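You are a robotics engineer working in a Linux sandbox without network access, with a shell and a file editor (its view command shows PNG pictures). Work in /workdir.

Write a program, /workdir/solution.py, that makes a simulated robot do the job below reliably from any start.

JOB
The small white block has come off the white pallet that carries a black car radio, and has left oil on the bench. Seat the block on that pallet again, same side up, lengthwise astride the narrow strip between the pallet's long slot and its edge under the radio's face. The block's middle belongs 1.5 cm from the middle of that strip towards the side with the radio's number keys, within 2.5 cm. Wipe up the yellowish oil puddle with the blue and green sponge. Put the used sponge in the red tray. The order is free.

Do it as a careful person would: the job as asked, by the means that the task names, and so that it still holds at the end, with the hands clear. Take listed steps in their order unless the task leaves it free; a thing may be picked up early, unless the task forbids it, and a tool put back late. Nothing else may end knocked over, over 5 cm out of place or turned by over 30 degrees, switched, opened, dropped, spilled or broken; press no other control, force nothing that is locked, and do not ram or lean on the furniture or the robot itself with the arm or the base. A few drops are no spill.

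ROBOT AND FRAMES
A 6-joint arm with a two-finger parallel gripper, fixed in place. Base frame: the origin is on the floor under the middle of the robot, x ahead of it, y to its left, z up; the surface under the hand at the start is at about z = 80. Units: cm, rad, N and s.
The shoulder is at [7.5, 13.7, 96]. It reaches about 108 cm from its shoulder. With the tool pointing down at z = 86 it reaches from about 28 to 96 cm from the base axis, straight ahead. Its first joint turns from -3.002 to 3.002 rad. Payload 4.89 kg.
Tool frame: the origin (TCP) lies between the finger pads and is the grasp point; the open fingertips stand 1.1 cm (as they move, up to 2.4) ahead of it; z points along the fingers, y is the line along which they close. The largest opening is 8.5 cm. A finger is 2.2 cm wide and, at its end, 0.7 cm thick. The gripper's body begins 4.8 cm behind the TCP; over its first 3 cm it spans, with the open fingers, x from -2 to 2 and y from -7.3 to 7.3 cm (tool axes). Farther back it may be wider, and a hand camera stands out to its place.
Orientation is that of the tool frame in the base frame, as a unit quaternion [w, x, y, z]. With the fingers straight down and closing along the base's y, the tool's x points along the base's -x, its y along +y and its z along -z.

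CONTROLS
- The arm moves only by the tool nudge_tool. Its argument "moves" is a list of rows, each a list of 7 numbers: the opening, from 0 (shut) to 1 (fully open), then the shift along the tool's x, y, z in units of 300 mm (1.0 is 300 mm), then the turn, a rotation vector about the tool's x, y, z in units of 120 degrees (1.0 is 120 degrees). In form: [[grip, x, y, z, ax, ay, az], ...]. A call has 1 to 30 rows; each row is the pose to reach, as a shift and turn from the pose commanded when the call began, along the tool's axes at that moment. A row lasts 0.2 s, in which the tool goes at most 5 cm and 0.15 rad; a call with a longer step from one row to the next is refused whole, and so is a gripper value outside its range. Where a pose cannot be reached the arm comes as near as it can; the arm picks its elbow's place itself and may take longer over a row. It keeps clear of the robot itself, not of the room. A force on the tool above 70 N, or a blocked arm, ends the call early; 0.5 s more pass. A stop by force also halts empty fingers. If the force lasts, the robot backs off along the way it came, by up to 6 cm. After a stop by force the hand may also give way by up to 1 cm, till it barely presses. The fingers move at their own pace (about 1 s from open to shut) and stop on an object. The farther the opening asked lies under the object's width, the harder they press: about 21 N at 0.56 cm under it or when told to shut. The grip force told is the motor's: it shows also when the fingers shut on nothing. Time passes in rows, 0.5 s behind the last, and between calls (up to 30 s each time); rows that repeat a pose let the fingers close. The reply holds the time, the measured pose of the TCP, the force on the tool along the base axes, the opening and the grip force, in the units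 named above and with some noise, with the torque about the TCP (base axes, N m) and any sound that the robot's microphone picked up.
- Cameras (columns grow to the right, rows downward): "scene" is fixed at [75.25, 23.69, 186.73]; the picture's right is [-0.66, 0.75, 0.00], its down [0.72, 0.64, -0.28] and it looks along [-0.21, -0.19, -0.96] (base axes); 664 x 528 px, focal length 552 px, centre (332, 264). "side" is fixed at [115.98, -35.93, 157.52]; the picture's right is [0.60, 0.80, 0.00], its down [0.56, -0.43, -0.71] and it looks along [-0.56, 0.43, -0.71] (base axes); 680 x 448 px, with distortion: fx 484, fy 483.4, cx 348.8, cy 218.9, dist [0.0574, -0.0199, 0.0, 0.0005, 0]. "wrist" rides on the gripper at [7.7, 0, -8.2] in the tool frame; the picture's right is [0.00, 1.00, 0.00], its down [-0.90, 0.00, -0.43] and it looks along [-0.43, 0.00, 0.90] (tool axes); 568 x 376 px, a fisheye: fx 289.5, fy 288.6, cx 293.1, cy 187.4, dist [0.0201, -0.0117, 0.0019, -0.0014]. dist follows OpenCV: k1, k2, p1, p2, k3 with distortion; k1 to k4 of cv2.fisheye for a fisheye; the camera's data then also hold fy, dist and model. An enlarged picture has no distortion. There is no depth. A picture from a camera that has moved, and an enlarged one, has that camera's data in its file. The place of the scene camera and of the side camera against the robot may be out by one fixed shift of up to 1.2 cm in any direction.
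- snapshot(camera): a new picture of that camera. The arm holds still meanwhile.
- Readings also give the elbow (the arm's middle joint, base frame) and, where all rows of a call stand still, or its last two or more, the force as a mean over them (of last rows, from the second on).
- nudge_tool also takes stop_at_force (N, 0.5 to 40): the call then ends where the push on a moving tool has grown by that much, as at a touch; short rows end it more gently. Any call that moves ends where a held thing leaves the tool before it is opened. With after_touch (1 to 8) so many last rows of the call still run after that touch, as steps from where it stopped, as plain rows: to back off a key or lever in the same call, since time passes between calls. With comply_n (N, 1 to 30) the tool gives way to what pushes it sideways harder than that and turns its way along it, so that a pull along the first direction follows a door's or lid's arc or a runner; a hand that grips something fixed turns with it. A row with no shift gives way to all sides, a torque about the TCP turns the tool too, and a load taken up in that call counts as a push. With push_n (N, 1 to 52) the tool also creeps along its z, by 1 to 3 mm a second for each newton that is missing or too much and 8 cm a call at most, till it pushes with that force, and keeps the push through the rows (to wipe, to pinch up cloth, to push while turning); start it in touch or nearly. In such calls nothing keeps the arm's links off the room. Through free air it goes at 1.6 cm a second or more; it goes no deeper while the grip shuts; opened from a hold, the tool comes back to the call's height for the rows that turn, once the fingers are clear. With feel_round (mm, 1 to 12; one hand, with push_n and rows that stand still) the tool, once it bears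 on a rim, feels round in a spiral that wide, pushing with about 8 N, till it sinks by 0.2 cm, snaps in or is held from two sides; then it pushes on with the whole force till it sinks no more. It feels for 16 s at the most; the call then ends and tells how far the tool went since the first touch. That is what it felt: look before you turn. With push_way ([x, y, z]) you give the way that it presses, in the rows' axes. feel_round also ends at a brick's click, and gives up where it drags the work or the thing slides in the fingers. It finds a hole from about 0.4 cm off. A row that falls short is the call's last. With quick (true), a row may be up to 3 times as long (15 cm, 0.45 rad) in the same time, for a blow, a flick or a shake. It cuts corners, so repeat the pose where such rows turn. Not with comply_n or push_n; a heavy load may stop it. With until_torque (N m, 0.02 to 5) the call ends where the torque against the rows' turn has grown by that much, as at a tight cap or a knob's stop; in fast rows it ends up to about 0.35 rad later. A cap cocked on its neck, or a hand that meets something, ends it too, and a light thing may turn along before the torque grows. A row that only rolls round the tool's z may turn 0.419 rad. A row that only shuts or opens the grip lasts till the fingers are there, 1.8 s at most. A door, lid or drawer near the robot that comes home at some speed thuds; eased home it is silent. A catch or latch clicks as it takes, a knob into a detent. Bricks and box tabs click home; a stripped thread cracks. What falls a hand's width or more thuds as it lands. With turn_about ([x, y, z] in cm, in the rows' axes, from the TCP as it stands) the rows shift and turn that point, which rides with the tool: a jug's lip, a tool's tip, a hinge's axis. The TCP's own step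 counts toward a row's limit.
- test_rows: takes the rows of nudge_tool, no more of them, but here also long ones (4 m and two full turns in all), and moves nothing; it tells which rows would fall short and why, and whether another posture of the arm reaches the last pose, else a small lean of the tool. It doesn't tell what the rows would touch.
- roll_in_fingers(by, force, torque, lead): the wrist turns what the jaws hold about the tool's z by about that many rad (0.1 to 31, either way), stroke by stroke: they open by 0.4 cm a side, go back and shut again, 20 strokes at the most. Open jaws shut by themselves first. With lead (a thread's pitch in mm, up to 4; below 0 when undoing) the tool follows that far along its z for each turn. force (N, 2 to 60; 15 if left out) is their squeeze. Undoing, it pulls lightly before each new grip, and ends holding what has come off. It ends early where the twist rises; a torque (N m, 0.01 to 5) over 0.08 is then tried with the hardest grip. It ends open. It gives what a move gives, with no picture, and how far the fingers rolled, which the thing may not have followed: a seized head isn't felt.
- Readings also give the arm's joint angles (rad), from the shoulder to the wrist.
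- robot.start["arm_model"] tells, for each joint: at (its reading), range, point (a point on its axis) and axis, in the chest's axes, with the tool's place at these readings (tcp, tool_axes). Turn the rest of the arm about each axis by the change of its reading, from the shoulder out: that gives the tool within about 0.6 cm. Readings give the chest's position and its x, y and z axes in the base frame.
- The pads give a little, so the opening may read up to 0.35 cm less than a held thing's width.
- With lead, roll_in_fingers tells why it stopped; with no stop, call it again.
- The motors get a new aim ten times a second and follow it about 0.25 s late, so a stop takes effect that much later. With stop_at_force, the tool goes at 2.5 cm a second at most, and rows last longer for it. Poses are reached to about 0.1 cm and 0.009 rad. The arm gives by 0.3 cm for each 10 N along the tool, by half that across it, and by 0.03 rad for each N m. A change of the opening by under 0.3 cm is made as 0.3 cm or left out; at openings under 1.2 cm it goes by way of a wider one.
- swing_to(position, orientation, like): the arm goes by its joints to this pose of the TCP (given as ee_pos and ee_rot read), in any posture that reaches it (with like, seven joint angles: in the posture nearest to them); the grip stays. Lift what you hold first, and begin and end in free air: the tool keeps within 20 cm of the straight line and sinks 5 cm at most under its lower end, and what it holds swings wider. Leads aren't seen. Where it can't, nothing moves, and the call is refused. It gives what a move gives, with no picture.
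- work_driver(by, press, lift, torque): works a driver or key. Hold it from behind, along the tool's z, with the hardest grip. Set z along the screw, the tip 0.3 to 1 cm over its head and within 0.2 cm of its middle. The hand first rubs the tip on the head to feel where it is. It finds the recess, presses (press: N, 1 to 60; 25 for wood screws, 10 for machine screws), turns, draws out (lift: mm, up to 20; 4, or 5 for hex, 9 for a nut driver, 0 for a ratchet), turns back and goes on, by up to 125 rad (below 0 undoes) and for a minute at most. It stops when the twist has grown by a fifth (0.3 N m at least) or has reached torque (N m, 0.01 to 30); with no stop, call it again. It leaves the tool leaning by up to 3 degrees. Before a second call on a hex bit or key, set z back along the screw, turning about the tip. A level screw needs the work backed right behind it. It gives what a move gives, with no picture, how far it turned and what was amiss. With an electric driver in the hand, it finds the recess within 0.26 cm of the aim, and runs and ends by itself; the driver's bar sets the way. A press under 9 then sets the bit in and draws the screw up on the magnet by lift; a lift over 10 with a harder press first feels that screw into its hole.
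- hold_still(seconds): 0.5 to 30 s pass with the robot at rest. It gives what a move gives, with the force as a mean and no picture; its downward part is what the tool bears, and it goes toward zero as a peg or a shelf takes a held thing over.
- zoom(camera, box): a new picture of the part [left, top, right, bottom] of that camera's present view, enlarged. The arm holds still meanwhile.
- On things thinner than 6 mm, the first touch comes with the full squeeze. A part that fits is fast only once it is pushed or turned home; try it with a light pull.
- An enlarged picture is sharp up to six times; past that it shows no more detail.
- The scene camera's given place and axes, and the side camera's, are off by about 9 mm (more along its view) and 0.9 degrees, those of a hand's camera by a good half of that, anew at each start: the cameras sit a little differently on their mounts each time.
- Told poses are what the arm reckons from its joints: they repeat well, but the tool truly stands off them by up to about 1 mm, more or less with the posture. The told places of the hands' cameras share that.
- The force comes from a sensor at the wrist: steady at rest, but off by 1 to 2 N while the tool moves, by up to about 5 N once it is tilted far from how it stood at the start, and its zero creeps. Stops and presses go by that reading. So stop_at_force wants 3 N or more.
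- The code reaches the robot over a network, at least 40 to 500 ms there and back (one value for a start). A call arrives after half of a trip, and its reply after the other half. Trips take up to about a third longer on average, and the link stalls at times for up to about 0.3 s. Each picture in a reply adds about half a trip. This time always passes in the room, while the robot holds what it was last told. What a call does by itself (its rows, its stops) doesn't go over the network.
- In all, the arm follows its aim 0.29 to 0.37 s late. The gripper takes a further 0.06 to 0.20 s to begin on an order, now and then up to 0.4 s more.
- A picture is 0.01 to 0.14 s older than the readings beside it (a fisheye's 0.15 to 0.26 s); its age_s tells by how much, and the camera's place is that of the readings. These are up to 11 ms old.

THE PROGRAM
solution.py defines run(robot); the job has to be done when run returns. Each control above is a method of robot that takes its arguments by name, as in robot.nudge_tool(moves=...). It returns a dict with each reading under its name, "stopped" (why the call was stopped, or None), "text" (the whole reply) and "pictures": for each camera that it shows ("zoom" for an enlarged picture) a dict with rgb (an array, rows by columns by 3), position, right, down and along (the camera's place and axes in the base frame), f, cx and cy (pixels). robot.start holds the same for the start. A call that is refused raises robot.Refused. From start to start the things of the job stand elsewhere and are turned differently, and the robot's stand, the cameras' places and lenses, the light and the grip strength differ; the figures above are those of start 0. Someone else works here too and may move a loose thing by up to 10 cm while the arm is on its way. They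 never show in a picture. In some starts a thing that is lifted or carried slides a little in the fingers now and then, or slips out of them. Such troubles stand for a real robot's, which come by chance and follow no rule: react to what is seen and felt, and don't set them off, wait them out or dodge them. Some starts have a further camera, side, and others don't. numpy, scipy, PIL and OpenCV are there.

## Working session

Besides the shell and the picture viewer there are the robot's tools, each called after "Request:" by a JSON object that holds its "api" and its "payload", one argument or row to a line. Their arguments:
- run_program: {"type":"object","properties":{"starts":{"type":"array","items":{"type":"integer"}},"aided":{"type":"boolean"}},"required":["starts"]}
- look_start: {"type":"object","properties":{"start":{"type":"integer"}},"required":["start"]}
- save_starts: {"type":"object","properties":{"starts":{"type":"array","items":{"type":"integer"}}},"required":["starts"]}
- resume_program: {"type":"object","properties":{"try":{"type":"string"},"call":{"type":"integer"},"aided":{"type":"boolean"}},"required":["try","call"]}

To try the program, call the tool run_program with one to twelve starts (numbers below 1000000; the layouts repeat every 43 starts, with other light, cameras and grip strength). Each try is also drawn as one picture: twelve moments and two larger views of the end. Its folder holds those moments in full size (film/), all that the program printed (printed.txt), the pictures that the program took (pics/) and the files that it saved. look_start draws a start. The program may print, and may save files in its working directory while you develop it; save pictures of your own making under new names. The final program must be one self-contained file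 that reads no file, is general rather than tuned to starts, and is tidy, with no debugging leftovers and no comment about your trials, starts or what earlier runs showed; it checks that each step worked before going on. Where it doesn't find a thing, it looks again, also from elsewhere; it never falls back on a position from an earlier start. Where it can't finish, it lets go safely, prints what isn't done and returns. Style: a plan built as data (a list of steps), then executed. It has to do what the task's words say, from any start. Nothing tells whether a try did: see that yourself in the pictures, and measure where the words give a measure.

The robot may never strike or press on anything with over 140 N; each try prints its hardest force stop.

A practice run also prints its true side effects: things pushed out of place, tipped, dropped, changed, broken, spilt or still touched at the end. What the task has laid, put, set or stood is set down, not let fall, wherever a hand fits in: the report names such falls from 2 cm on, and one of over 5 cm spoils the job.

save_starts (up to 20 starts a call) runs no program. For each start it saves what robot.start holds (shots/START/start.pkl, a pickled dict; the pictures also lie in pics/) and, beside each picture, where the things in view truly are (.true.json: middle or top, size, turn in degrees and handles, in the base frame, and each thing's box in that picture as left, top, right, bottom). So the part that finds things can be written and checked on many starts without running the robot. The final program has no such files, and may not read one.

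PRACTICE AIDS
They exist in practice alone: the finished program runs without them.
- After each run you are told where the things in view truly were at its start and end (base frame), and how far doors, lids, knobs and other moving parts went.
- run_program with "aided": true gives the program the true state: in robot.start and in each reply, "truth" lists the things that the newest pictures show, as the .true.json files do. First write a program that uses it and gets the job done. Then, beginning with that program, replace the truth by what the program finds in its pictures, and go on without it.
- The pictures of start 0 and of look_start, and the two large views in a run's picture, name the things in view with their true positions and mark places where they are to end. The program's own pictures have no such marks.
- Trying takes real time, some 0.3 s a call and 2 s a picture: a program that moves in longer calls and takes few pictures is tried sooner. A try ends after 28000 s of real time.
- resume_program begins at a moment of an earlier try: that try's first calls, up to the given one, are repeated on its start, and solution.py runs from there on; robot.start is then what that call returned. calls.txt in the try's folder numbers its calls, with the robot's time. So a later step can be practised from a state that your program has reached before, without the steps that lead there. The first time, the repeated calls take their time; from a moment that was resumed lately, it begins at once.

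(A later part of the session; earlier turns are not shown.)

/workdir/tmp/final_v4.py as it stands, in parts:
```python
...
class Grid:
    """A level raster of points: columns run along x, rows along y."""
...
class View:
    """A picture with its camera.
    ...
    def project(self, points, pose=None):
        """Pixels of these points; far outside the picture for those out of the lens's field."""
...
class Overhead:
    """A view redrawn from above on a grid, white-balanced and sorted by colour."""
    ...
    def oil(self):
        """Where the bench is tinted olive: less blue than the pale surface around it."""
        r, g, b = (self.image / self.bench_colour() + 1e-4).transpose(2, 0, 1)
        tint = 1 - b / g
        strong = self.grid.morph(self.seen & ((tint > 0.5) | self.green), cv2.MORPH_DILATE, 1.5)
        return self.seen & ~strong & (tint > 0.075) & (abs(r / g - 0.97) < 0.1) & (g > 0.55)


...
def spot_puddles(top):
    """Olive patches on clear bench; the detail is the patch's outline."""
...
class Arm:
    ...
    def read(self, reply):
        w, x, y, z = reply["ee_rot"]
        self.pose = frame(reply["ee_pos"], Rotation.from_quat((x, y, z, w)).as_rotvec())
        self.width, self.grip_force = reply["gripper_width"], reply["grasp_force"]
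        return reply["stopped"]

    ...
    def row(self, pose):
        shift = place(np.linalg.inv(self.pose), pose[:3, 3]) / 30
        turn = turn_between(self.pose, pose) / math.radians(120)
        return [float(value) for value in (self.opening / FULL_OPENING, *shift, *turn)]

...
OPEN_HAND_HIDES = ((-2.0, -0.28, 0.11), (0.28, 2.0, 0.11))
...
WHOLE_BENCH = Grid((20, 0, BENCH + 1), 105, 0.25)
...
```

```bash
cd /workdir && sed -n 300,505p dev/p4_job.py
```

```text
            if fit.share > 0.6:
                seat = level((*fit.pose[:2, 3], BENCH), yaw_of(fit.pose))
        finally:
            self.room.seat = seat
        return seat

    def find_pallet(self):
        self.room.seat = None
        self.hand.search(spot_seats, self.examine_seat, "pallet with the radio")

    def measure_pallet(self):
        """Looks at the slot with the hand turned three ways, which also tells how its camera sits."""
        matches = []
        for turn in (0.7, -0.1, -0.9):
            fit, view = self.fit_pallet(13.0, turn, 2.0)
            if fit.share < 0.7:
                raise Setback("the pallet's slot could not be made out")
            matches.append(view.match(PALLET, fit.pose, 0.1))
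        mount, seat, error = solve_mount(PALLET, matches, self.room.seat)
        log("mount", np.round(mount[:3, 3], 2), np.round(turn_between(np.eye(4), mount), 4), describe(seat), round(error, 2))
        if error > 1.5:
            raise Setback("the views of the pallet's slot disagree")
        self.hand.mount, self.calibrated = mount, True
        self.room.seat = level((*seat[:2, 3], BENCH), yaw_of(seat))

    def shape_at(self, position):
        return BLOCK_BEHIND_RAIL if abs(self.room.from_seat(position)[0]) < 1.2 else BLOCK

    def block_candidates(self, view, position, radius):
        foot = np.array([*position[:2], self.room.ground(position)])
        poses = [resting_block(foot, yaw, roll) for roll in RESTING_ROLLS for yaw in np.arange(0, math.tau, 0.1)]
        fits = recognise(self.shape_at(position), poses, view, radius, FREE)
        return [fit for fit in fits if fit.share > 0.6 and fit.score > 3]

    def fit_block(self, poses, views):
        """The pose that best fits these views; one flat on the bench is preferred to a tilted one."""
        shape = self.shape_at(place(poses[0], BLOCK.middle))
        free = max((measure(shape, pose, views, FREE) for pose in poses), key=lambda fit: fit.score)
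        roll = min(RESTING_ROLLS, key=lambda roll: abs(wrap(roll - roll_of(free.pose))))
        flat = resting_block((*place(free.pose, BLOCK.middle)[:2], BENCH), yaw_of(free.pose), roll)
        flat = measure(shape, flat, views, RESTING)
        log("fits", round(free.score, 1), round(free.share, 2), describe_block(free.pose), "flat", round(flat.score, 1), round(flat.share, 2))
        return flat.pose if flat.score > 0.7 * free.score else free.pose

    def share_shown(self, block, view):
        """How much of the edges of a block at this pose shows in a view."""
        return measure(self.shape_at(place(block, BLOCK.middle)), block, [view], FIXED).share

    def is_supported(self, block):
        corners = place(block, BLOCK_CORNERS)
        return (corners[:, 2].min() > BENCH - 0.6 and (corners[:, 2] - self.room.ground(corners)).min() < 0.7
                and self.room.from_seat(corners)[:, 0].max() < RADIO_FACE + 1)

    def recognise_block(self, position):
        """Looks at a place from where the hand is and, if the block seems to be there, from the side."""
        first = self.hand.close_up(position, 8.0)
        fits = self.block_candidates(first, position, 5.0)
        log("first look", np.round(position, 1), [(round(f.score, 1), round(f.share, 2)) for f in fits[:2]])
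        if not fits:
            return None
        position = place(fits[0].pose, BLOCK.middle)
        bearing = self.arm.bearing(position)
        turn = 0.8 if wrap(yaw_of(fits[0].pose) - bearing) > 0 else -0.8
        self.hand.travel(self.hand.vantage(position, 12.0, bearing + turn))
        views = [first, self.hand.close_up(position, 5.0)]
        fits += self.block_candidates(views[1], position, 2.0)
        block = self.fit_block([fit.pose for fit in fits], views)
        share = min(self.share_shown(block, view) for view in views)
        log("two looks", round(share, 2), describe_block(block))
        return (block, views) if share > 0.73 and self.is_supported(block) else None

    def examine_block(self, spot):
        """Looks for the block at a spot, then at the white patches that show round it."""
        view = self.hand.view_from_above(spot.position)
        lookout = self.arm.pose
        others = spot_blocks(Overhead(view, Grid((*spot.position[:2], BENCH + 1.5), 22, 0.2)))
        log("others", [(round(other.score, 2), np.round(other.position[:2])) for other in others])
        others = [other for other in others if other.score > 0.04 and self.hand.within_reach(other.position)]
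        for candidate in [spot] + others[:2]:
            with suppress(NoWay):
                if not np.allclose(self.arm.pose, lookout, atol=0.1):
                    self.hand.travel(lookout)
                found = self.recognise_block(candidate.position)
                if found:
                    return found
        return None

    def find_block(self):
        self.block, self.views = self.hand.search(spot_blocks, self.examine_block, "block")
        self.hand.last_seen[spot_blocks] = place(self.block, BLOCK.middle)

    def block_is_seated(self):
        self.find_block()
        x, y, z = self.room.from_seat(self.block[:3, 3])
        askew = np.linalg.norm(turn_between(self.room.seat, self.block))
        log("seated?", round(x, 2), round(y, 2), round(z, 2), round(askew, 3))
        return abs(x + 0.1) < 0.3 and abs(y) < 1.2 and abs(z) < 0.3 and askew < 0.08

    def grip(self, block, turn, lean):
        """The tool pose that takes the block as deep as the ground lets the fingertips go, and the width held."""
        pose = tool_pose(place(block, BLOCK_GRIP), yaw_of(block) + turn, lean)
        across = place(np.linalg.inv(pose) @ block, BLOCK_CORNERS)[:, 1]
        width = np.ptp(across)
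        pose = pose @ frame((0.0, across.min() + width / 2, 0.8 - fingertip(width)))
        points = np.vstack([fingertip_points(width), fingertip_points(width + self.SPARE)])
        for _ in range(60):
            tips = place(pose, points)
            if (tips[:, 2] - self.room.ground(tips)).min() > 0.18:
                break
            pose = drawn_back(pose, 0.04)
        return pose, width

    def handling_risk(self, pose, width):
        return self.hand.risk([pose, drawn_back(pose, 4.5), drawn_back(pose, 9.5)], width + self.SPARE)

    def transfers(self):
        """Ways to move the block, as (cost, the tool's turn against it, lean, where it then is).

        It goes straight to the seat where the grip for that can be had. Otherwise it goes to a
        clear place, where it is stood up as far as the wrist can roll it, and faced to the seat.
        Where its ends are out of reach, it is taken there by its sides. A block that was just
        set aside is only set aside again as a last resort.
        """
        roll, facing = roll_of(self.block), yaw_of(self.room.seat)
        if abs(roll) < 0.35:
            for rank, lean in enumerate(self.SEATING_LEANS):
                yield 0.2 * rank, 0.0, lean - roll, self.room.seat @ self.BEFORE_SEAT
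        wanted = 0.0 if abs(roll) < 2.3 else -math.pi / 2
        amiss = abs(wrap(roll - wanted))
        spot = self.room.free_spots(self.block[:3, 3], self.arm)[0]
        aside = 10.0 if self.just_set_aside else 1.5
        for turn, taken, left in product(self.BY_ENDS, self.LEANS, self.LEANS):
            rolled = roll + (taken - left) * math.cos(turn)
            if abs(wrap(rolled - wanted)) < amiss + 0.07:
                cost = aside + 3 * abs(wrap(rolled - wanted)) + 0.3 * (abs(taken) + abs(left))
                yield cost, turn, taken, resting_block(spot, facing, rolled)
        for turn, lean in product(self.BY_SIDES, self.LEANS):
            yield aside + 1 + 3 * amiss + 0.6 * abs(lean), turn, lean, resting_block(spot, facing, roll)

    def plan_transfer(self):
        options = [(math.inf, None)]
        for cost, turn, lean, destination in sorted(self.transfers(), key=lambda transfer: transfer[0]):
            least = min(option[0] for option in options)
            if cost >= least:
                break
            grip, width = self.grip(self.block, turn, lean)
            hold = np.linalg.inv(grip) @ self.block
            goal = destination @ np.linalg.inv(hold)
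            cost += self.hand.hindrance(grip) + self.handling_risk(grip, width) + self.handling_risk(goal, width)
            cost += 0.1 * abs(self.arm.posture(goal) - self.arm.posture(grip))[3]
            if cost < least:
                cost += self.hand.route(grip, goal, width, block_load(hold))[0]
                options.append((cost, (turn, lean, destination)))
        return cheapest(options, "take the block")

    def take_block(self):
        turn, lean, self.destination = self.plan_transfer()
        self.just_set_aside = False
        log("transfer", round(turn, 2), round(lean, 2), describe_block(self.destination))
        grip, width = self.grip(self.block, turn, lean)
        self.hand.travel(drawn_back(grip, 4.5))
        self.arm.jaws(width + self.SPARE)
        view = self.hand.close_up(place(self.block, BLOCK.middle), 4.5)
        block = self.fit_block([self.block], self.views + [view])
        log("hover", round(self.share_shown(block, view), 2), describe_block(block))
        if self.share_shown(block, view) < 0.65:
            raise Setback("the block is no longer where it was")
        grip, width = self.grip(block, turn, lean + wrap(roll_of(self.block) - roll_of(block)) * math.cos(turn))
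        self.arm.move(drawn_back(grip, 2.5), pace=1.0)
        self.hand.grasp(grip, width - self.SQUEEZE, block_load(np.linalg.inv(grip) @ block))
        hold = np.linalg.inv(self.arm.pose) @ block
        self.hold = squared(hold) if turn in self.BY_ENDS else hold
        if abs(self.arm.width - width) > 0.45:
            raise Setback("the fingers hold the block askew")

    def carry_block(self):
        goal = self.destination @ np.linalg.inv(self.hold)
        self.hand.travel(self.hand.raised(goal, BENCH + 1.5, self.arm.width, self.hand.load))

    def measure_hold(self):
        """Looks how the block sits in the fingers now."""
        expected = self.arm.pose @ self.hold
        view = self.hand.close_up(place(expected, BLOCK.middle), 4.5)
        poses = [nudged(expected, BLOCK.middle, np.array([0, 0, -sunk, 0, roll, 0]))
                 for sunk, roll in product((0, 0.3, 0.6, 0.9, 1.2), (-0.3, -0.15, 0, 0.15, 0.3))]
        fits = [measure(BLOCK, expected, [view], HELD)] + recognise(BLOCK, poses, view, 0.6, HELD)
        fit = max((fit for fit in fits if screw_shows(fit.pose, view)), key=lambda fit: fit.score, default=None)
        log("hold", *((round(fit.share, 2), round(np.linalg.norm(place(fit.pose, BLOCK.middle) - place(expected, BLOCK.middle)), 2), describe_block(fit.pose), "expected", describe_block(expected)) if fit else ("none", "-")))
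        if fit is None or fit.share < 0.62:
            self.hand.load = block_load(shifted(self.hold, (0.0, 0.0, 1.5)))
            raise Setback("the block has slid too far in the fingers")
        self.hold = squared(np.linalg.inv(self.arm.pose) @ fit.pose)
        self.hand.load = block_load(self.hold)

    def bring_to_seat(self):
        """Takes the leg over the rail and up to the pallet's edge, low enough to follow that edge down."""
        self.measure_hold()
        way = [self.room.seat @ frame((x, 0, z)) @ np.linalg.inv(self.hold)
               for x, z in ((-3.0, 1.3), (-0.7, 0.85), (0.45, 0.8), (0.0, 0.0))]
        if self.hand.risk(way, BLOCK_LENGTH) == math.inf:
            raise Setback("the block sits too far askew in the fingers")
        if self.arm.move(*way[:2], pace=0.5, turn=0.05, stop_at_force=6.0):
            raise Setback("the block met something on its way to the seat")
        self.arm.feel(way[2], pace=0.1)
        log("edge at", np.round(self.room.from_seat((self.arm.pose @ self.hold)[:3, 3]), 2))
```

```bash
cd /workdir && cat dev/p3_arm.py
```

```text
# ---------------------------------------------------------------- the arm and the room round it

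def fingertip(opening):
    """How far the fingertips stand ahead of the TCP."""
    return float(np.interp(opening, (0.0, 3.0, 5.0, 6.4, FULL_OPENING), (2.4, 2.35, 2.07, 1.75, 1.1)))


def box_filling(low, high, spacing):
    axes = [np.linspace(a, b, math.ceil((b - a) / spacing) + 1) for a, b in zip(low, high)]
    return np.array(list(product(*axes)))


def fingertip_points(opening):
    tip, half = fingertip(opening), opening / 2
    points = box_filling((-1.1, half, tip), (1.1, half + 1.0, tip), 0.25)
    return np.vstack([points, points * (1, -1, 1)])


def hand_points(opening):
    """Points of the fingers, their links, the gripper's body, its camera and the wrist."""
    tip, half = fingertip(opening), opening / 2
    parts = (((-1.1, half, tip - 4), (1.1, half + 1.35, tip), 1.2),
             ((-1.9, 0, -9), (1.9, min(half + 3.2, 7.3), tip - 4), 2.5),
             ((-5.5, 0, -12.2), (9.7, 1.8, -8.3), 2.5),
             ((-3.8, 0, -18), (3.8, 3.8, -9), 4.0),
             ((-6, 0, -30), (6, 6, -18), 6.0))
    points = np.vstack([box_filling(*part) for part in parts])
    return np.vstack([points, points * (1, -1, 1)])


class Arm:
    """Moves the tool and knows what it can reach."""

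    ROWS = 20
    LAST_JOINT_LIMIT = 2.95

    def __init__(self, robot):
        self.robot = robot
        self.opening = FULL_OPENING
        self.read(robot.start)
        model = robot.start["arm_model"]
        point, axis = np.array(model["point"]), np.array(model["axis"])
        wrist = point[6] + axis[6] * ((point[5] - point[6]) @ axis[6])
        upper_arm, forearm, self.wrist_length = np.linalg.norm(
            np.cross(np.diff([point[1], point[3], point[4], wrist], axis=0), axis[1]), axis=1)
        self.shoulder = point[0] + robot.start["chest position"]
        self.offset = (wrist - point[0]) @ axis[1]
        self.hand_length = np.linalg.norm(model["tcp"] - wrist)
        self.span = upper_arm + forearm - 1.0

    def read(self, reply):
        w, x, y, z = reply["ee_rot"]
        self.pose = frame(reply["ee_pos"], Rotation.from_quat((x, y, z, w)).as_rotvec())
        self.width, self.grip_force = reply["gripper_width"], reply["grasp_force"]
        return reply["stopped"]

    @property
    def holds(self):
        return self.grip_force > 1.5

    def bearing(self, point):
        return math.atan2(point[1] - self.shoulder[1], point[0] - self.shoulder[0])

    def radius(self, point):
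        return math.hypot(point[0] - self.shoulder[0], point[1] - self.shoulder[1])

    def strain(self, poses):
        """How far upper arm and forearm stretch for these poses, and the last joint's angles."""
        poses = np.array(poses)
        y, z = poses[:, :3, 1], poses[:, :3, 2]
        wrist = poses[:, :3, 3] - self.hand_length * z - self.shoulder
        radius = np.maximum(np.hypot(wrist[:, 0], wrist[:, 1]), self.offset)
        angle = np.arctan2(wrist[:, 1], wrist[:, 0]) + np.arccos(self.offset / radius)
        across = np.column_stack([np.cos(angle), np.sin(angle), 0 * angle])
        outward = np.cross(z, across)
        outward /= np.linalg.norm(outward, axis=1, keepdims=True)
        stretch = np.linalg.norm(wrist - self.offset * across - self.wrist_length * outward, axis=1)
        return stretch, np.arctan2((y * outward).sum(axis=1), (y * np.cross(outward, z)).sum(axis=1))

    def reaches(self, poses):
        stretch, last_joint = self.strain(poses)
        return bool(((stretch > 18) & (stretch < self.span) & (abs(last_joint) < self.LAST_JOINT_LIMIT)).all())

    def posture(self, pose):
        """A pose in terms that can be blended without passing the last joint's stop."""
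        yaw, lean, side = tool_angles(pose)
        bearing, last_joint = self.bearing(pose[:3, 3]), self.strain([pose])[1][0]
        twist = wrap(yaw - bearing + last_joint) - last_joint
        return np.array([bearing, self.radius(pose[:3, 3]), pose[2, 3], twist, lean, side])

    def blend(self, start, goal, shares):
        first, last = self.posture(start), self.posture(goal)
        return [tool_pose((*(self.shoulder + radius * heading(bearing))[:2], z), bearing + twist, lean, side)
                for bearing, radius, z, twist, lean, side in first + np.outer(shares, last - first)]

    def between(self, way, pace, turn):
        """Poses along a way, at most pace and turn apart; the way's first pose is left out."""
        poses = []
        for start, goal in zip(way, way[1:]):
            probe = [start] + self.blend(start, goal, (0.25, 0.5, 0.75, 1.0))
            count = 4 * max(max(np.linalg.norm(b[:3, 3] - a[:3, 3]) / pace,
                                np.linalg.norm(turn_between(a, b)) / turn) for a, b in zip(probe, probe[1:]))
            count = math.ceil(count - 0.02)
            poses += self.blend(start, goal, np.arange(1, count + 1) / count) if count > 0 else []
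        return poses or [way[-1]]

    def row(self, pose):
        shift = place(np.linalg.inv(self.pose), pose[:3, 3]) / 30
        turn = turn_between(self.pose, pose) / math.radians(120)
        return [float(value) for value in (self.opening / FULL_OPENING, *shift, *turn)]

    def move(self, *goals, pace=4.0, turn=0.125, **options):
        """Goes through these poses; tells whether a touch ended the move."""
        poses = self.between([self.pose, *goals], pace, turn)
        held = self.holds
        for first in range(0, len(poses), self.ROWS):
            stretch = poses[first:first + self.ROWS]
            stopped = self.read(self.robot.nudge_tool(moves=[self.row(pose) for pose in stretch], **options))
            log("move", len(stretch), describe(self.pose), self.width, self.grip_force, options, stopped)
            if (held and not self.holds) or (stopped and "left the tool" in stopped):
                raise Setback("the thing slipped out of the fingers")
            if stopped and "as much as was asked" in stopped:
                return True
            if stopped:
                raise Setback(stopped)
            if np.linalg.norm(self.pose[:3, 3] - stretch[-1][:3, 3]) > 2.5:
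                raise Setback("the arm fell short of its aim")
        return False

    def feel(self, goal, pace=0.3):
        """Goes gently towards a pose until something is touched."""
        return self.move(goal, pace=pace, turn=0.05, stop_at_force=4.0)

    def jaws(self, opening):
        self.opening = opening
        self.read(self.robot.nudge_tool(moves=[self.row(self.pose)]))
        self.settle()
        log("jaws", opening, self.width, self.grip_force)

    def settle(self):
        self.read(self.robot.hold_still(seconds=0.5))


class Surroundings:
    """The rail, the pallet and the radio, and whatever the cameras saw on the bench."""

    HEIGHTS = {"tray": 5.7, "sponge": 3.4, "oil": 2.5, "clutter": 4.0}

    def __init__(self):
        self.seat = None
        self.grid = Grid((20, 0, BENCH + 1), 105, 0.5)
        self.slant = np.full(self.grid.shape, 1.3)
        self.masks = {kind: np.zeros(self.grid.shape, bool) for kind in self.HEIGHTS}
        self.gaps = {kind: np.full(self.grid.shape, 50.0) for kind in self.HEIGHTS}

    def from_seat(self, points):
        return place(np.linalg.inv(self.seat), points)

    def mark(self, kind, mask):
        self.masks[kind] = mask
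        outside, inside = (cv2.distanceTransform(m.astype(np.uint8), cv2.DIST_L2, 5) for m in (~mask, mask))
        self.gaps[kind] = (np.minimum(outside, 100) - np.minimum(inside, 100)) * self.grid.cell

    def tray_in(self, view):
        """Where a view shows the tray and where it rules it out: red must show at its foot and at its rim."""
        foot, rim = (Overhead(view, self.grid.at_height(BENCH + z)) for z in (0.0, TRAY_SIZE[2]))
        absent = [top.seen & ~self.grid.morph(top.red | top.sponge, cv2.MORPH_CLOSE, 1.5) for top in (foot, rim)]
        return self.grid.morph(foot.red & rim.red, cv2.MORPH_OPEN, 1.0), absent[0] | absent[1]

    def add_from_afar(self, view):
        """Takes in the tray from a fixed camera, if it shows where it was not known to be."""
        shown = np.any([self.masks["tray"], *self.grid.blobs(self.tray_in(view)[0], 20, 400)], axis=0)
        if (shown & (self.gaps["tray"] > 3)).sum() * self.grid.cell ** 2 > 15:
            log("tray news", (shown & (self.gaps["tray"] > 3)).sum() * self.grid.cell ** 2)
            self.mark("tray", shown)

    def add(self, view):
        """Takes in a view of the wrist camera. A slanting one only clears places that were seen from above."""
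        grid, top = self.grid, Overhead(view, self.grid)
        sight = view.eye - grid.points
        slant = np.hypot(sight[..., 0], sight[..., 1]) / sight[..., 2]
        trusted = top.seen & (slant < np.maximum(self.slant, 0.8))
        self.slant[trusted] = slant[trusted]
        odd = top.seen & ((top.light < 0.4) | (np.ptp(top.image, axis=2) > 0.6 * top.light))
        known = grid.morph(top.sponge | top.red | top.belt, cv2.MORPH_DILATE, 2.0)
        on_bench = self.from_seat(grid.points)[..., 0] < RAIL_FAR - 1
        for kind, mask in (("sponge", top.sponge), ("oil", top.oil()), ("clutter", odd & ~known)):
            mask = grid.morph(mask, cv2.MORPH_OPEN, 1.0) & on_bench
            self.mark(kind, np.where(trusted, mask, self.masks[kind] & (mask | ~top.seen)))
        shown, absent = self.tray_in(view)
        self.mark("tray", on_bench & (shown | (self.masks["tray"] & ~(absent & (slant < 1.3)))))

    def gap(self, kind, points):
        """The level distance of points from things of a kind; below zero within them."""
        column, row = np.clip(np.round(self.grid.pixels(points)).astype(int), 0, self.grid.shape[0] - 1).T
        return self.gaps[kind][row, column]

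    def ground(self, points):
        """The height of bench, rail, belt or pallet under these points."""
        x = self.from_seat(points)[..., 0]
        return BENCH + np.select([x > PALLET_EDGE - 0.1, (x > RAIL_NEAR - 0.3) & (x < RAIL_FAR + 0.1)],
                                 [PALLET_TOP, RAIL_TOP])

    def risk(self, points, ignore=()):
        """Zero where the points are clear of everything, infinite where they meet the radio."""
        if self.seat is None:
            return 0.0
        x, y, z = self.from_seat(points).T
        radio = np.max([RADIO_FACE - x, abs(y) - RADIO_HALF_WIDTH, z - RADIO_TOP], axis=0).min()
        gaps = [np.maximum(self.gap(kind, points), z - height).min()
                for kind, height in self.HEIGHTS.items() if kind not in ignore]
        return math.inf if radio < 1.0 else max(2.2 - radio, 0) + sum(max(1.0 - gap, 0) for gap in gaps)

    def free_spots(self, near, arm):
        """Clear places on the bench within easy reach, with a clear way there and on to the seat; best first."""
        def crowding(points, wanted):
            return np.maximum(wanted - np.min([self.gap(kind, points) for kind in self.HEIGHTS], axis=0), 0)

        spots = place(self.seat, list(product(range(-30, -13, 2), range(-14, 17, 2), [0])))
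        ways = [spots + share * (end - spots) for end in (near, self.seat[:3, 3]) for share in np.arange(0.1, 1, 0.1)]
        cost = (crowding(spots, 8) + 0.06 * sum(crowding(way, 5) for way in ways)
                + 0.04 * np.linalg.norm(spots - near, axis=1) + [0.1 * max(arm.radius(spot) - 74, 0) for spot in spots])
        return spots[np.argsort(cost)]
```

```bash
cd /workdir && cat dev/p1_head.py
```

```text
"""Seat the white block on the radio's pallet, wipe up the oil, put the sponge in the red tray.

Lengths are in cm, angles in rad. A pose is a 4 x 4 matrix in the robot's base frame.
The fixed cameras only say where to look; what is touched is measured with the wrist camera.
"""
import math
from collections import namedtuple
from contextlib import suppress
from itertools import chain, product

import cv2
import numpy as np
from scipy.ndimage import map_coordinates
from scipy.optimize import least_squares
from scipy.spatial.transform import Rotation

BENCH = 80.0
UP = np.array([0.0, 0.0, 1.0])
FINGERS_DOWN = np.diag([-1.0, 1.0, -1.0, 1.0])
FULL_OPENING = 8.5

# Block frame: origin under the block's middle, x towards its lip, y along it, z up.
BLOCK_LENGTH = 5.0
BLOCK_PROFILE = ((-1.3, 0.0), (0.05, 0.0), (0.05, 1.3), (1.3, 1.3), (1.3, 1.8), (-1.3, 1.8))
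BLOCK_SCREW = (-0.4, -0.61, 0.55)
BLOCK_GRIP = np.array([-0.95, 0.0, 1.0])

# Seat frame: the frame of the seated block, whose leg stands against the pallet's edge and
# whose lip lies across the strip. x points to the radio, the number keys are towards -y.
PALLET_EDGE, PALLET_TOP = 0.05, 1.2
SLOT_NEAR, SLOT_FAR, SLOT_LENGTH, SLOT_MIDDLE = 1.1, 2.95, 11.8, 1.5
RAIL_NEAR, RAIL_FAR, RAIL_TOP = -8.4, -1.6, 0.4
RADIO_FACE, RADIO_HALF_WIDTH, RADIO_TOP = 3.8, 16.0, 17.0

SPONGE_SIZES = ((9.0, 6.0, 3.2), (9.0, 3.2, 6.0), (6.0, 3.2, 9.0))
TRAY_SIZE = (16.0, 11.0, 5.5)
TRAY_WALL = 0.3


class Setback(Exception):
    """An action did not have the result it should have; its step starts over."""


class NoWay(Setback):
    """A move was not begun, because it could not be made safely."""


# ---------------------------------------------------------------- geometry

def heading(yaw):
    return np.array([math.cos(yaw), math.sin(yaw), 0.0])


def wrap(angle):
    return (angle + math.pi) % math.tau - math.pi


def frame(position=(0.0, 0.0, 0.0), turn=(0.0, 0.0, 0.0)):
    """The pose with this position and this rotation vector."""
    pose = np.eye(4)
    pose[:3, :3] = cv2.Rodrigues(np.array(turn, float))[0]
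    pose[:3, 3] = position
    return pose


def level(position, yaw):
    return frame(position, (0.0, 0.0, yaw))


def shifted(pose, shift):
    return frame(shift) @ pose


def place(pose, points):
    return np.asarray(points, float) @ pose[:3, :3].T + pose[:3, 3]


def yaw_of(pose):
    """The heading of a block, a tray or the tool, told by its y axis."""
    return math.atan2(-pose[0, 1], pose[1, 1])


def roll_of(pose):
    """How far a block is rolled about its length; above zero, the lip is down."""
    return math.atan2(-pose[2, 0], pose[2, 2])


def turn_between(first, second):
    return Rotation.from_matrix(first[:3, :3].T @ second[:3, :3]).as_rotvec()


def tool_pose(position, yaw, lean=0.0, side=0.0):
    """Fingers down and leaning towards yaw (and to its left by side), the camera behind them."""
    return level(position, yaw) @ frame(turn=(side, -lean, 0)) @ FINGERS_DOWN


def tool_pose_towards(position, yaw, lean, bearing):
    """A tool pose whose fingers lean towards a bearing, whatever its yaw."""
    return tool_pose(position, yaw, lean * math.cos(bearing - yaw), lean * math.sin(bearing - yaw))


def tool_angles(pose):
    """The yaw, lean and side of a tool pose."""
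    axis = np.cross(pose[:3, 2], -UP)
    righting = axis * math.acos(np.clip(-pose[2, 2], -1, 1)) / (np.linalg.norm(axis) + 1e-12)
    yaw = yaw_of(frame(turn=righting) @ pose)
    return yaw, righting @ heading(yaw + math.pi / 2), -righting @ heading(yaw)


def drawn_back(pose, distance):
    return pose @ frame((0.0, 0.0, -distance))


def rounded_rectangle(length, width, radii, per_corner=3):
    """Outline, anticlockwise; radii holds the corner radius at the +x and at the -x end."""
    points = []
    for corner, (sx, sy) in enumerate(((1, 1), (-1, 1), (-1, -1), (1, -1))):
        radius = radii[sx < 0]
        for angle in (corner + np.linspace(0, 1, per_corner)) * math.pi / 2:
            points.append((sx * (length / 2 - radius) + radius * math.cos(angle),
                           sy * (width / 2 - radius) + radius * math.sin(angle)))
    return np.array(points)


def box_points(size, per_corner=3):
    """Lower and upper outline of a box with rounded corners that stands on the origin."""
    outline = rounded_rectangle(size[0], size[1], (0.8, 0.8), per_corner)
    return np.array([(x, y, z) for z in (0.0, size[2]) for x, y in outline])


class Grid:
    """A level raster of points: columns run along x, rows along y."""

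    def __init__(self, centre, half, cell):
        self.centre, self.half, self.cell = centre, half, cell
        self.corner = np.array([centre[0] - half, centre[1] - half, centre[2]])
        steps = np.arange(0.0, 2 * half + cell / 2, cell)
        x, y = np.meshgrid(steps, steps)
        self.points = self.corner + np.dstack([x, y, np.zeros_like(x)])
        self.shape = x.shape

    def at_height(self, height):
        return Grid((*self.centre[:2], height), self.half, self.cell)

    def point(self, column, row):
        return self.corner + (column * self.cell, row * self.cell, 0.0)

    def pixels(self, points):
        return (np.asarray(points)[..., :2] - self.corner[:2]) / self.cell

    def disc(self, diameter):
        size = 2 * round(diameter / self.cell / 2) + 1
        return cv2.getStructuringElement(cv2.MORPH_ELLIPSE, (size, size))

    def morph(self, mask, operation, diameter):
        return cv2.morphologyEx(mask.astype(np.uint8), operation, self.disc(diameter)) > 0

    def blobs(self, mask, least, most):
        """The connected parts of a mask whose area lies within these limits (cm2)."""
        count, labels, stats, _ = cv2.connectedComponentsWithStats(mask.astype(np.uint8))
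        return [labels == i for i in range(1, count)
                if least <= stats[i, cv2.CC_STAT_AREA] * self.cell ** 2 <= most]

    def ring(self, blob, inner, outer):
        return (self.morph(blob, cv2.MORPH_DILATE, 2 * outer)
                & ~self.morph(blob, cv2.MORPH_DILATE, 2 * inner))


# ---------------------------------------------------------------- pictures

class View:
    """A picture with its camera.

    mount corrects the told pose of the camera. hidden lists the parts that the hand covers, as
    (left, right, top) in focal lengths from the picture's centre, each reaching to its lower edge.
    past_sponge tells that the sponge in the picture is in the hand, not on the bench.
    """

    def __init__(self, picture, mount=None, hidden=(), past_sponge=False):
        self.rgb = np.asarray(picture["rgb"], np.float32)
        self.told = np.eye(4)
        self.told[:3] = np.column_stack([picture[k] for k in ("right", "down", "along", "position")])
        self.pose = self.told if mount is None else self.told @ mount
        self.focal = np.array([picture["f"], picture.get("fy", picture["f"])])
        self.centre = np.array([picture["cx"], picture["cy"]])
        self.fisheye = picture.get("model") == "fisheye"
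        self.dist = picture.get("dist")
        self.hidden, self.past_sponge = hidden, past_sponge

    @property
    def eye(self):
        return self.pose[:3, 3]

    def project(self, points, pose=None):
        """Pixels of these points; far outside the picture for those out of the lens's field."""
        pose = self.pose if pose is None else pose
        local = (np.asarray(points, float) - pose[:3, 3]) @ pose[:3, :3]
        radius = np.hypot(local[..., :1], local[..., 1:2]) + 1e-9
        angle = np.arctan2(radius, local[..., 2:])
        if self.fisheye:
            bent = angle * np.polyval([*self.dist[::-1], 1.0], angle ** 2)
        else:
            bent = np.tan(angle)
            if self.dist is not None:
                bent = bent * np.polyval([self.dist[4], self.dist[1], self.dist[0], 1.0], bent ** 2)
        pixels = self.centre + self.focal * local[..., :2] / radius * bent
        return np.where(angle < 1.0, pixels, -1e4)

    def ground(self, pixel, height):
        """Where the ray of a pixel of an undistorted picture reaches this height."""
        ray = self.pose[:3, :3] @ [*((pixel - self.centre) / self.focal), 1.0]
        return self.eye + ray * (height - self.eye[2]) / ray[2]

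    def shows(self, pixels):
        shown = ((pixels >= 1) & (pixels <= np.array(self.rgb.shape[1::-1]) - 2)).all(axis=-1)
        u, v = np.moveaxis((pixels - self.centre) / self.focal, -1, 0)
        for left, right, top in self.hidden:
            shown &= (u < left) | (u > right) | (v < top)
        return shown


class Overhead:
    """A view redrawn from above on a grid, white-balanced and sorted by colour."""

    def __init__(self, view, grid):
        self.view, self.grid = view, grid
        rgb = cv2.GaussianBlur(view.rgb, (0, 0), 0.7)
        top = rgb.max(axis=2)
        grey = (top - rgb.min(axis=2) < 0.3 * top) & (top >= 0.55 * np.percentile(top, 90))
        white = np.median(rgb[grey], axis=0) if grey.any() else np.full(3, 200, np.float32)
        pixels = view.project(grid.points).astype(np.float32)
        image = cv2.remap(rgb / white, pixels, None, cv2.INTER_LINEAR)
        self.seen = view.shows(pixels)
        if view.past_sponge:
            self.seen &= ~grid.morph(image.max(axis=2) > 1.2 * image[..., 0] + 0.02, cv2.MORPH_DILATE, 1.6)
        self.image = image * self.seen[..., None]
        r, g, b = self.image.transpose(2, 0, 1)
        self.light = self.image.mean(axis=2)
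        greenish = (g - r > 0.16 * g) & (g > 0.15) & (b < 1.04 * g)
        self.green = greenish & (b - r < 0.52 * (g - r))
        self.belt = greenish & ~self.green
        self.blue = (b > 1.15 * g) & (b > 1.4 * r) & (b > 0.2) & (g < 0.62)
        self.red = (r > 1.4 * g) & (r > 1.4 * b) & (r > 0.25) & (b > 0.6 * g)
        self.sponge = self.green | self.blue
        self.pale = (self.light > 0.6) & (np.ptp(self.image, axis=2) < 0.2 * self.light)
        self.dark = self.seen & (self.light < 0.4) & ~(self.sponge | self.belt | self.red)

    def share(self, mask, region):
        """How much of the visible part of a region lies in a mask."""
        return (mask & region).sum() / max((self.seen & region).sum(), 1)

    def bench_colour(self):
        """The mean colour of the pale surface around each point."""
        weight = self.pale.astype(np.float32)
        window = (round(20 / self.grid.cell),) * 2
        total = cv2.blur(self.image * weight[..., None], window) + 1e-4
        return total / (cv2.blur(weight, window)[..., None] + 1e-4)

    def oil(self):
        """Where the bench is tinted olive: less blue than the pale surface around it."""
        r, g, b = (self.image / self.bench_colour() + 1e-4).transpose(2, 0, 1)
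        tint = 1 - b / g
        strong = self.grid.morph(self.seen & ((tint > 0.5) | self.green), cv2.MORPH_DILATE, 1.5)
        return self.seen & ~strong & (tint > 0.075) & (abs(r / g - 0.97) < 0.1) & (g > 0.55)


# ---------------------------------------------------------------- spotting things by colour

Spot = namedtuple("Spot", "score position detail")


def spot_trays(top):
    grid = top.grid
    red = grid.morph(top.red, cv2.MORPH_CLOSE, 1.5)
    return [Spot(min(blob.sum() * grid.cell ** 2 / 180, 1.0), grid.points[blob].mean(axis=0), None)
            for blob in grid.blobs(grid.morph(red, cv2.MORPH_OPEN, 1.0), 50, 600)]


def spot_sponges(top):
    grid, spots = top.grid, []
    for blob in grid.blobs(grid.morph(grid.morph(top.sponge, cv2.MORPH_CLOSE, 0.8),
                                      cv2.MORPH_OPEN, 2.0), 18, 150):
        area = blob.sum() * grid.cell ** 2
        free = top.share(top.pale | top.red, grid.ring(blob, 1.0, 2.5))
        green = min(0.3 + top.share(top.green, blob), 1.0)
        if free > 0.35:
            spots.append(Spot(min(area / 55, 1.0) * free * green, grid.points[blob].mean(axis=0), None))
    return spots


def spot_puddles(top):
    """Olive patches on clear bench; the detail is the patch's outline."""
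    grid, spots = top.grid, []
    oil = top.oil()
    for blob in grid.blobs(grid.morph(grid.morph(oil, cv2.MORPH_CLOSE, 1.5), cv2.MORPH_OPEN, 0.7), 2, 120):
        points = grid.points[blob]
        hull = cv2.convexHull(points[:, :2].astype(np.float32))
        filled = cv2.fillConvexPoly(np.zeros(grid.shape, np.uint8),
                                    np.round(grid.pixels(hull)).astype(np.int32), 1) > 0
        ring = grid.ring(filled, 0.7, 2.0)
        clear = top.share(top.pale & ~oil, ring)
        if clear > 0.7 and ring.any() and top.seen[ring].mean() > 0.6:
            tint = 1 - top.image[blob][:, 2].mean() / top.image[blob][:, 1].mean()
            score = clear * min(cv2.contourArea(hull) / 15, 1.0) * min(tint / 0.2, 1.0)
            spots.append(Spot(score, grid.points[filled].mean(axis=0), hull[:, 0].astype(float)))
    return spots


def spot_seats(top):
    """Long slots in a white pallet with the black radio beside them; the detail is the seat."""
    grid, spots = top.grid, []
    for blob in grid.blobs(top.belt, 3, 30):
        points = grid.points[blob]
        centre = points.mean(axis=0)
        along, across = np.linalg.svd(points - centre, full_matrices=False)[2][:2]
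        length, width = np.ptp(points @ along), np.ptp(points @ across)
        white = top.share(top.light > 0.55, grid.ring(blob, 0.4, 0.9))
        if not (8 < length < 14 and width < 2.8 and white > 0.5):
            continue
        lengthwise, crosswise = (grid.points - centre) @ along, (grid.points - centre) @ across
        black = [top.share(top.dark, (abs(lengthwise) < 8) & (abs(side * crosswise - 6) < 3.5))
                 for side in (1, -1)]
        if abs(black[0] - black[1]) > 0.2:
            inward = across * np.sign(black[0] - black[1])
            seat = level((*centre[:2], BENCH), math.atan2(inward[1], inward[0]))
            seat = seat @ frame((-(SLOT_NEAR + SLOT_FAR) / 2, -SLOT_MIDDLE, 0))
            spots.append(Spot(abs(black[0] - black[1]) * white, seat[:3, 3], seat))
    return spots


def spot_blocks(top, most=4):
    """Patches of the block's size that are whiter than an even, pale surround; tray and sponge count as bench."""
    grid = top.grid
    neighbours = grid.morph(grid.morph(top.red | top.sponge, cv2.MORPH_OPEN, 4.5), cv2.MORPH_DILATE, 1.5)
    white = np.where(neighbours[..., None], top.bench_colour(), top.image).min(axis=2)
    x, y = (Grid((0, 0, 0), 5, grid.cell).points[..., k] for k in (0, 1))
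    best = np.full(grid.shape, -1.0, np.float32)
    for yaw in np.arange(0, math.pi, math.pi / 12):
        along = x * math.cos(yaw) + y * math.sin(yaw)
        across = y * math.cos(yaw) - x * math.sin(yaw)
        ends, sides = (abs(across) < 1.2), (abs(along) < 2.4)
        parts = [(abs(along) < 2.2) & (abs(across) < 1.0),
                 ends & (abs(along - 3.6) < 0.6), ends & (abs(along + 3.6) < 0.6),
                 sides & (abs(across - 2.4) < 0.6), sides & (abs(across + 2.4) < 0.6)]
        middle, *around = [cv2.filter2D(white, -1, (p / p.sum()).astype(np.float32)) for p in parts]
        best = np.maximum(best, np.where(middle > 0.85, middle - np.max(around, axis=0), -1))
    distance = np.hypot(x, y)
    ring = ((distance > 3.7) & (distance < 5)).astype(np.float32)
    seen, total, squares = (cv2.filter2D(top.seen * white ** k, -1, ring / ring.sum()) for k in (0, 1, 2))
    seen = np.maximum(seen, 0.5)
    score = best / (1 + np.maximum(squares / seen - (total / seen) ** 2, 0) / 0.08 ** 2)
    rows, columns = np.nonzero((score == cv2.dilate(score, grid.disc(5))) & (score > 0.02))
    spots = [Spot(float(score[r, c]), grid.point(c, r), None) for r, c in zip(rows, columns)]
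    return sorted(spots, key=lambda spot: -spot.score)[:most]


Fit = namedtuple("Fit", "pose size match seen")


def fit_box(top, colour, covers, size, near):
    """The upright box whose outline best matches the patch of a colour next to a point.

    covers marks what may be in front of the box. match is the overlap of patch and outline,
    seen the part of the outline in which the colour shows.
    """
    grid, eye = top.grid, top.view.eye
    blobs = grid.blobs(grid.morph(colour, cv2.MORPH_OPEN, 0.6), 6, 900)
    if not blobs:
        return None
    gaps = [np.linalg.norm(grid.points[blob][:, :2] - near[:2], axis=1).min() for blob in blobs]
    patch = np.any([blob for blob, gap in zip(blobs, gaps) if gap < min(gaps) + size[1] / 2], axis=0)
    weight = np.where(patch, 1.0, np.where(covers | ~top.seen, 0.0, -1.0)).astype(np.float32)
    position = np.array([*grid.points[patch].mean(axis=0)[:2], BENCH])
    corners = box_points(size)
    yaws = np.arange(0, math.pi, 0.1)
    for _ in range(3):
        placings = []
        for yaw in yaws:
            points = place(level(position, yaw), corners)
            points = eye + (points - eye) * (eye[2] - grid.corner[2]) / (eye[2] - points[:, 2:])
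            outline = cv2.convexHull(np.round(grid.pixels(points) * 16).astype(np.int32))
            origin = outline.min(axis=(0, 1)) // 16
            shape = cv2.fillConvexPoly(np.zeros((outline.max(axis=(0, 1)) // 16 - origin + 2)[::-1], np.uint8),
                                       outline - origin * 16, 255, cv2.LINE_AA, 4) > 160
            total = cv2.filter2D(weight, -1, shape.astype(np.float32), anchor=(0, 0),
                                 borderType=cv2.BORDER_CONSTANT)
            row, column = np.unravel_index(total.argmax(), total.shape)
            placings.append((total[row, column], yaw, (column - origin[0], row - origin[1]), shape, row, column))
        _, yaw, shift, shape, row, column = max(placings, key=lambda placing: placing[0])
        position = position + np.array([*shift, 0]) * grid.cell
        yaws = yaw + np.arange(-0.16, 0.17, 0.02)
    covered = weight[row:row + shape.shape[0], column:column + shape.shape[1]]
    covered = covered[shape[:covered.shape[0], :covered.shape[1]]]
    hits = (covered > 0).sum()
    return Fit(level(position, yaw), size, hits / (patch.sum() + (covered < 0).sum()), hits / shape.sum())
```

```bash
cd /workdir && ls runs/031_start201 | head; ls runs/031_start201/pics | head -40; head -30 runs/031_start201/printed.txt; python3 dev/t_oil.py 31
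```

```text
calls.txt
film
film.png
pics
printed.txt
solution.py
000_scene.json
000_scene.png
000_side.json
000_side.png
000_wrist.json
000_wrist.png
004_zoom.json
004_zoom.png
008_zoom.json
008_zoom.png
011_zoom.json
011_zoom.png
015_zoom.json
015_zoom.png
019_wrist.json
019_wrist.png
021_zoom.json
021_zoom.png
025_zoom.json
025_zoom.png
031_zoom.json
031_zoom.png
040_wrist.json
040_wrist.png
042_zoom.json
042_zoom.png
046_zoom.json
046_zoom.png
052_zoom.json
052_zoom.png
063_wrist.json
063_wrist.png
066_zoom.json
066_zoom.png
069_zoom.json
069_zoom.png
075_zoom.json
075_zoom.png
086_wrist.json
086_wrist.png
setback: the block is no longer where it was
setback: the fingers met something on their way down to the block
setback: the fingers met something on their way down to the block
setback: the fingers met something on their way down to the block
setback: the fingers met something on their way down to the block
setback: the fingers met something on their way down to the block
setback: the fingers met something on their way down to the block
setback: the fingers met something on their way down to the block
setback: the fingers met something on their way down to the block
setback: the fingers met something on their way down to the block
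setback: the fingers met something on their way down to the block
setback: the fingers met something on their way down to the block
setback: the fingers met something on their way down to the block
setback: the fingers met something on their way down to the block
setback: the fingers met something on their way down to the block
done: the pallet is found and measured
NOT done: the block is seated on the pallet
done: the oil is wiped up
done: the sponge is laid in the red tray
NOT done: the block is in its seat at the end
done: the hand is clear of the work
```

View /workdir/tmp/oil.png

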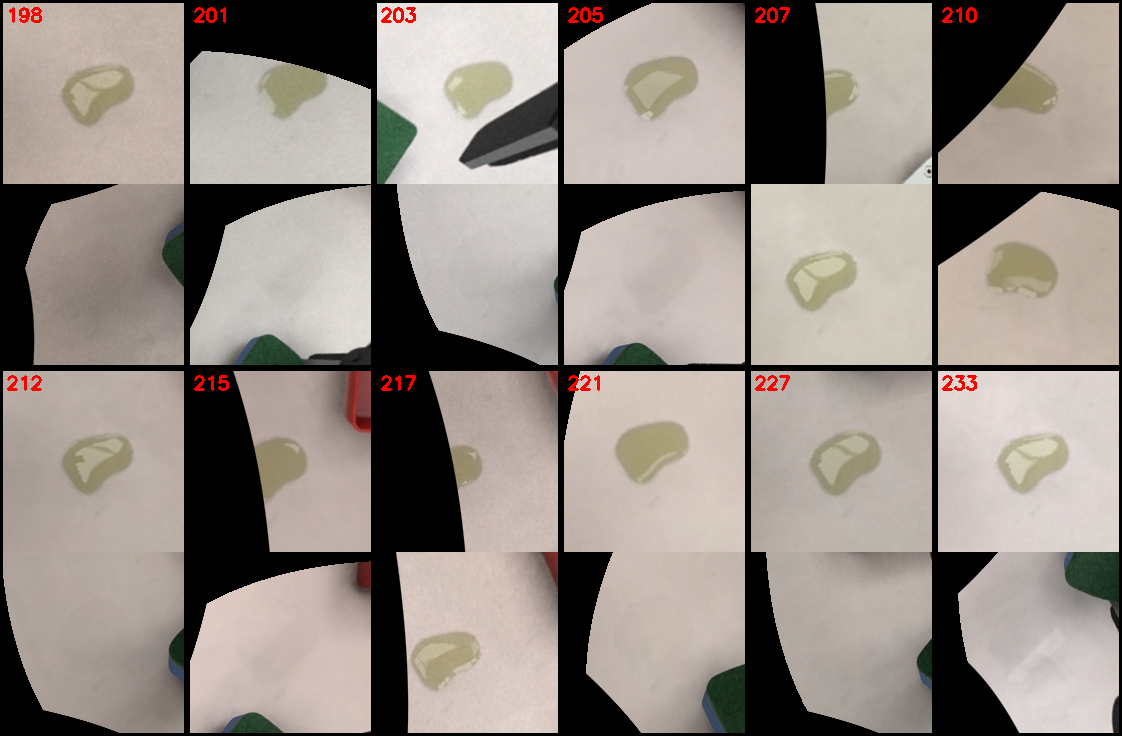

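View /workdir/runs/031_start201/pics/063_wrist.png

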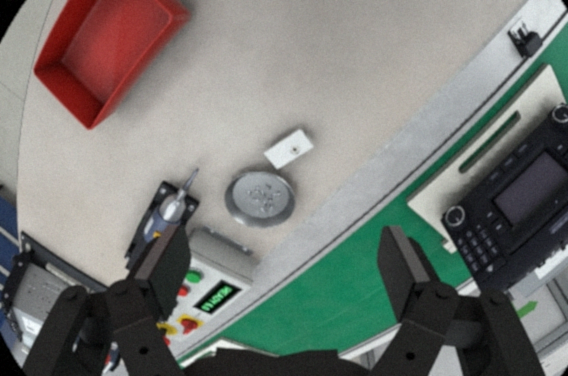

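```bash
cd /workdir && sed -n 1,70p runs/031_start201/calls.txt | cut -c1-170; cat dev/t_oil.py
```

```text
1 5.1 s nudge_tool
2 6.2 s hold_still
3 6.4 s zoom
4 9.1 s nudge_tool
5 10.3 s hold_still
6 10.4 s zoom
7 13.0 s nudge_tool
8 14.2 s hold_still
9 14.3 s zoom
10 17.0 s nudge_tool
11 18.1 s hold_still
12 18.3 s zoom
13 25.4 s nudge_tool
14 26.5 s hold_still
15 26.6 s snapshot
16 28.2 s hold_still
17 28.4 s zoom
18 31.4 s nudge_tool
19 32.5 s hold_still
20 32.7 s zoom
21 37.5 s nudge_tool
22 38.9 s nudge_tool
23 40.0 s hold_still
24 41.1 s hold_still
25 41.3 s zoom
26 42.7 s hold_still
27 43.9 s nudge_tool
28 45.3 s nudge_tool
29 46.5 s hold_still
30 48.1 s nudge_tool
31 49.2 s hold_still
32 49.4 s snapshot
33 50.9 s hold_still
34 51.1 s zoom
35 54.1 s nudge_tool
36 55.3 s hold_still
37 55.4 s zoom
38 60.0 s nudge_tool
39 61.2 s nudge_tool
40 62.3 s hold_still
41 63.4 s hold_still
42 63.6 s zoom
43 65.2 s nudge_tool
44 66.9 s nudge_tool
45 68.0 s hold_still
46 69.7 s nudge_tool
47 71.1 s nudge_tool
48 72.2 s hold_still
49 74.2 s nudge_tool
50 75.4 s hold_still
51 75.5 s snapshot
52 77.1 s hold_still
53 77.2 s zoom
54 80.3 s nudge_tool
55 81.4 s hold_still
56 81.6 s zoom
57 86.4 s nudge_tool
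58 87.9 s nudge_tool
59 89.0 s hold_still
60 90.1 s hold_still
61 90.3 s zoom
62 91.9 s nudge_tool
63 93.6 s nudge_tool
64 94.8 s hold_still
65 96.4 s nudge_tool
66 97.8 s nudge_tool
67 98.9 s hold_still
68 101.0 s nudge_tool
69 102.2 s hold_still
70 102.3 s snapshot
import sys,glob,json,cv2,numpy as np,os
sys.path.insert(0,'/workdir')
src=open('/workdir/tmp/final_v2.py').read(); exec(src)
tiles=[]
for r in sys.argv[1:]:
  for d in sorted(glob.glob(f'/workdir/runs/{int(r):03d}_start*'),key=lambda d:int(d.split('start')[1])):
    def load(f):
        c=json.load(open(f[:-4]+'.json')); c['rgb']=cv2.imread(f)[...,::-1]; return View(c)
    v=load(d+'/pics/000_scene.png')
    ws=sorted(glob.glob(d+'/pics/*_wrist.png'))
    best=None
    for f in ws[1:]:
        w=load(f); w.hidden=OPEN_HAND_HIDES
        for p in spot_puddles(Overhead(w,WHOLE_BENCH)):
            k=np.linalg.norm(w.eye-p.position)
            if p.score>.3 and (best is None or k<best[0]): best=(k,p.position,w,f)
    g=Grid((*best[1][:2],80),9,.1)
    def warp(w): return cv2.remap(w.rgb,w.project(g.points).astype(np.float32),None,cv2.INTER_LINEAR)[...,::-1].astype('u1')
    later=[load(f) for f in ws if f>best[3]]
    def clean(w):
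        w.hidden=OPEN_HAND_HIDES; t=Overhead(w,Grid((*best[1][:2],80),4.5,.2)); return (t.seen&~t.sponge&~t.dark).mean()>.97
    # the last picture that shows the puddle's place unhidden
    after=[w for w in later if clean(w)][-1]
    a,b=warp(best[2]),warp(after); im=np.ascontiguousarray(np.vstack([a,b])); cv2.putText(im,d.split('start')[1],(3,18),0,.6,(0,0,255),2); tiles.append(im)
n=6 if len(tiles)<=12 else 8
while len(tiles)%n: tiles.append(tiles[0]*0)
cv2.imwrite('/workdir/tmp/oil.png',np.vstack([np.hstack([np.pad(t,((3,3),(3,3),(0,0))) for t in tiles[i:i+n]]) for i in range(0,len(tiles),n)]))
```

```bash
cd /workdir && ls runs/031_start207/film runs/031_start207/pics | tr '\n' ' '; cat > dev/t_oil2.py <<'EOF'
import sys,glob,json,cv2,numpy as np
exec(open('/workdir/tmp/final_v4.py').read())
def load(f):
    c=json.load(open(f[:-4]+'.json')); c['rgb']=cv2.imread(f)[...,::-1]; return View(c,hidden=OPEN_HAND_HIDES)
rows=[]
for d in sys.argv[1:]:
    ws=sorted(glob.glob(f'/workdir/runs/{d}/pics/*_wrist.png')); best=None
    for f in ws[1:]:
        w=load(f)
        for p in spot_puddles(Overhead(w,WHOLE_BENCH)):
            k=np.linalg.norm(w.eye-p.position)
            if p.score>.3 and (best is None or k<best[0]): best=(k,p.position,f)
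    g=Grid((*best[1][:2],80),8,.1); row=[]
    for f in ws[-7:]:
        w=load(f); im=np.ascontiguousarray(cv2.remap(w.rgb,w.project(g.points).astype(np.float32),None,cv2.INTER_LINEAR)[...,::-1].astype('u1'))
        cv2.putText(im,d.split('start')[1]+' '+f.split('/')[-1][:3],(3,14),0,.5,(0,0,255),1); row.append(np.pad(im,((2,2),(2,2),(0,0))))
    rows.append(np.hstack(row))
cv2.imwrite('/workdir/tmp/oil.png',np.vstack(rows))
EOF
python3 dev/t_oil2.py 031_start207 031_start210 031_start217
```

```text
runs/031_start207/film: 00_0s.png 01_24s.png 02_40s.png 03_57s.png 04_74s.png 05_92s.png 06_109s.png 07_128s.png 08_152s.png 09_179s.png 10_211s.png 11_245s.png  runs/031_start207/pics: 000_scene.json 000_scene.png 000_side.json 000_side.png 000_wrist.json 000_wrist.png 004_zoom.json 004_zoom.png 007_zoom.json 007_zoom.png 011_zoom.json 011_zoom.png 014_zoom.json 014_zoom.png 018_wrist.json 018_wrist.png 020_zoom.json 020_zoom.png 024_zoom.json 024_zoom.png 030_zoom.json 030_zoom.png 036_scene.json 036_scene.png 037_side.json 037_side.png 052_wrist.json 052_wrist.png 054_zoom.json 054_zoom.png 058_zoom.json 058_zoom.png 064_zoom.json 064_zoom.png 072_wrist.json 072_wrist.png 075_zoom.json 075_zoom.png 077_zoom.json 077_zoom.png 081_zoom.json 081_zoom.png 087_zoom.json 087_zoom.png 093_scene.json 093_scene.png 094_side.json 094_side.png 099_zoom.json 099_zoom.png 113_wrist.json 113_wrist.png 115_zoom.json 115_zoom.png 118_zoom.json 118_zoom.png 122_wrist.json 122_wrist.png 125_wrist.json 125_wrist.png 129_wrist.json 129_wrist.png 132_wrist.json 132_wrist.png 139_scene.json 139_scene.png 140_side.json 140_side.png 154_wrist.json 154_wrist.png 158_wrist.json 158_wrist.png 165_wrist.json 165_wrist.png 171_wrist.json 171_wrist.png 174_wrist.json 174_wrist.png 176_zoom.json 176_zoom.png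 180_zoom.json 180_zoom.png 
```

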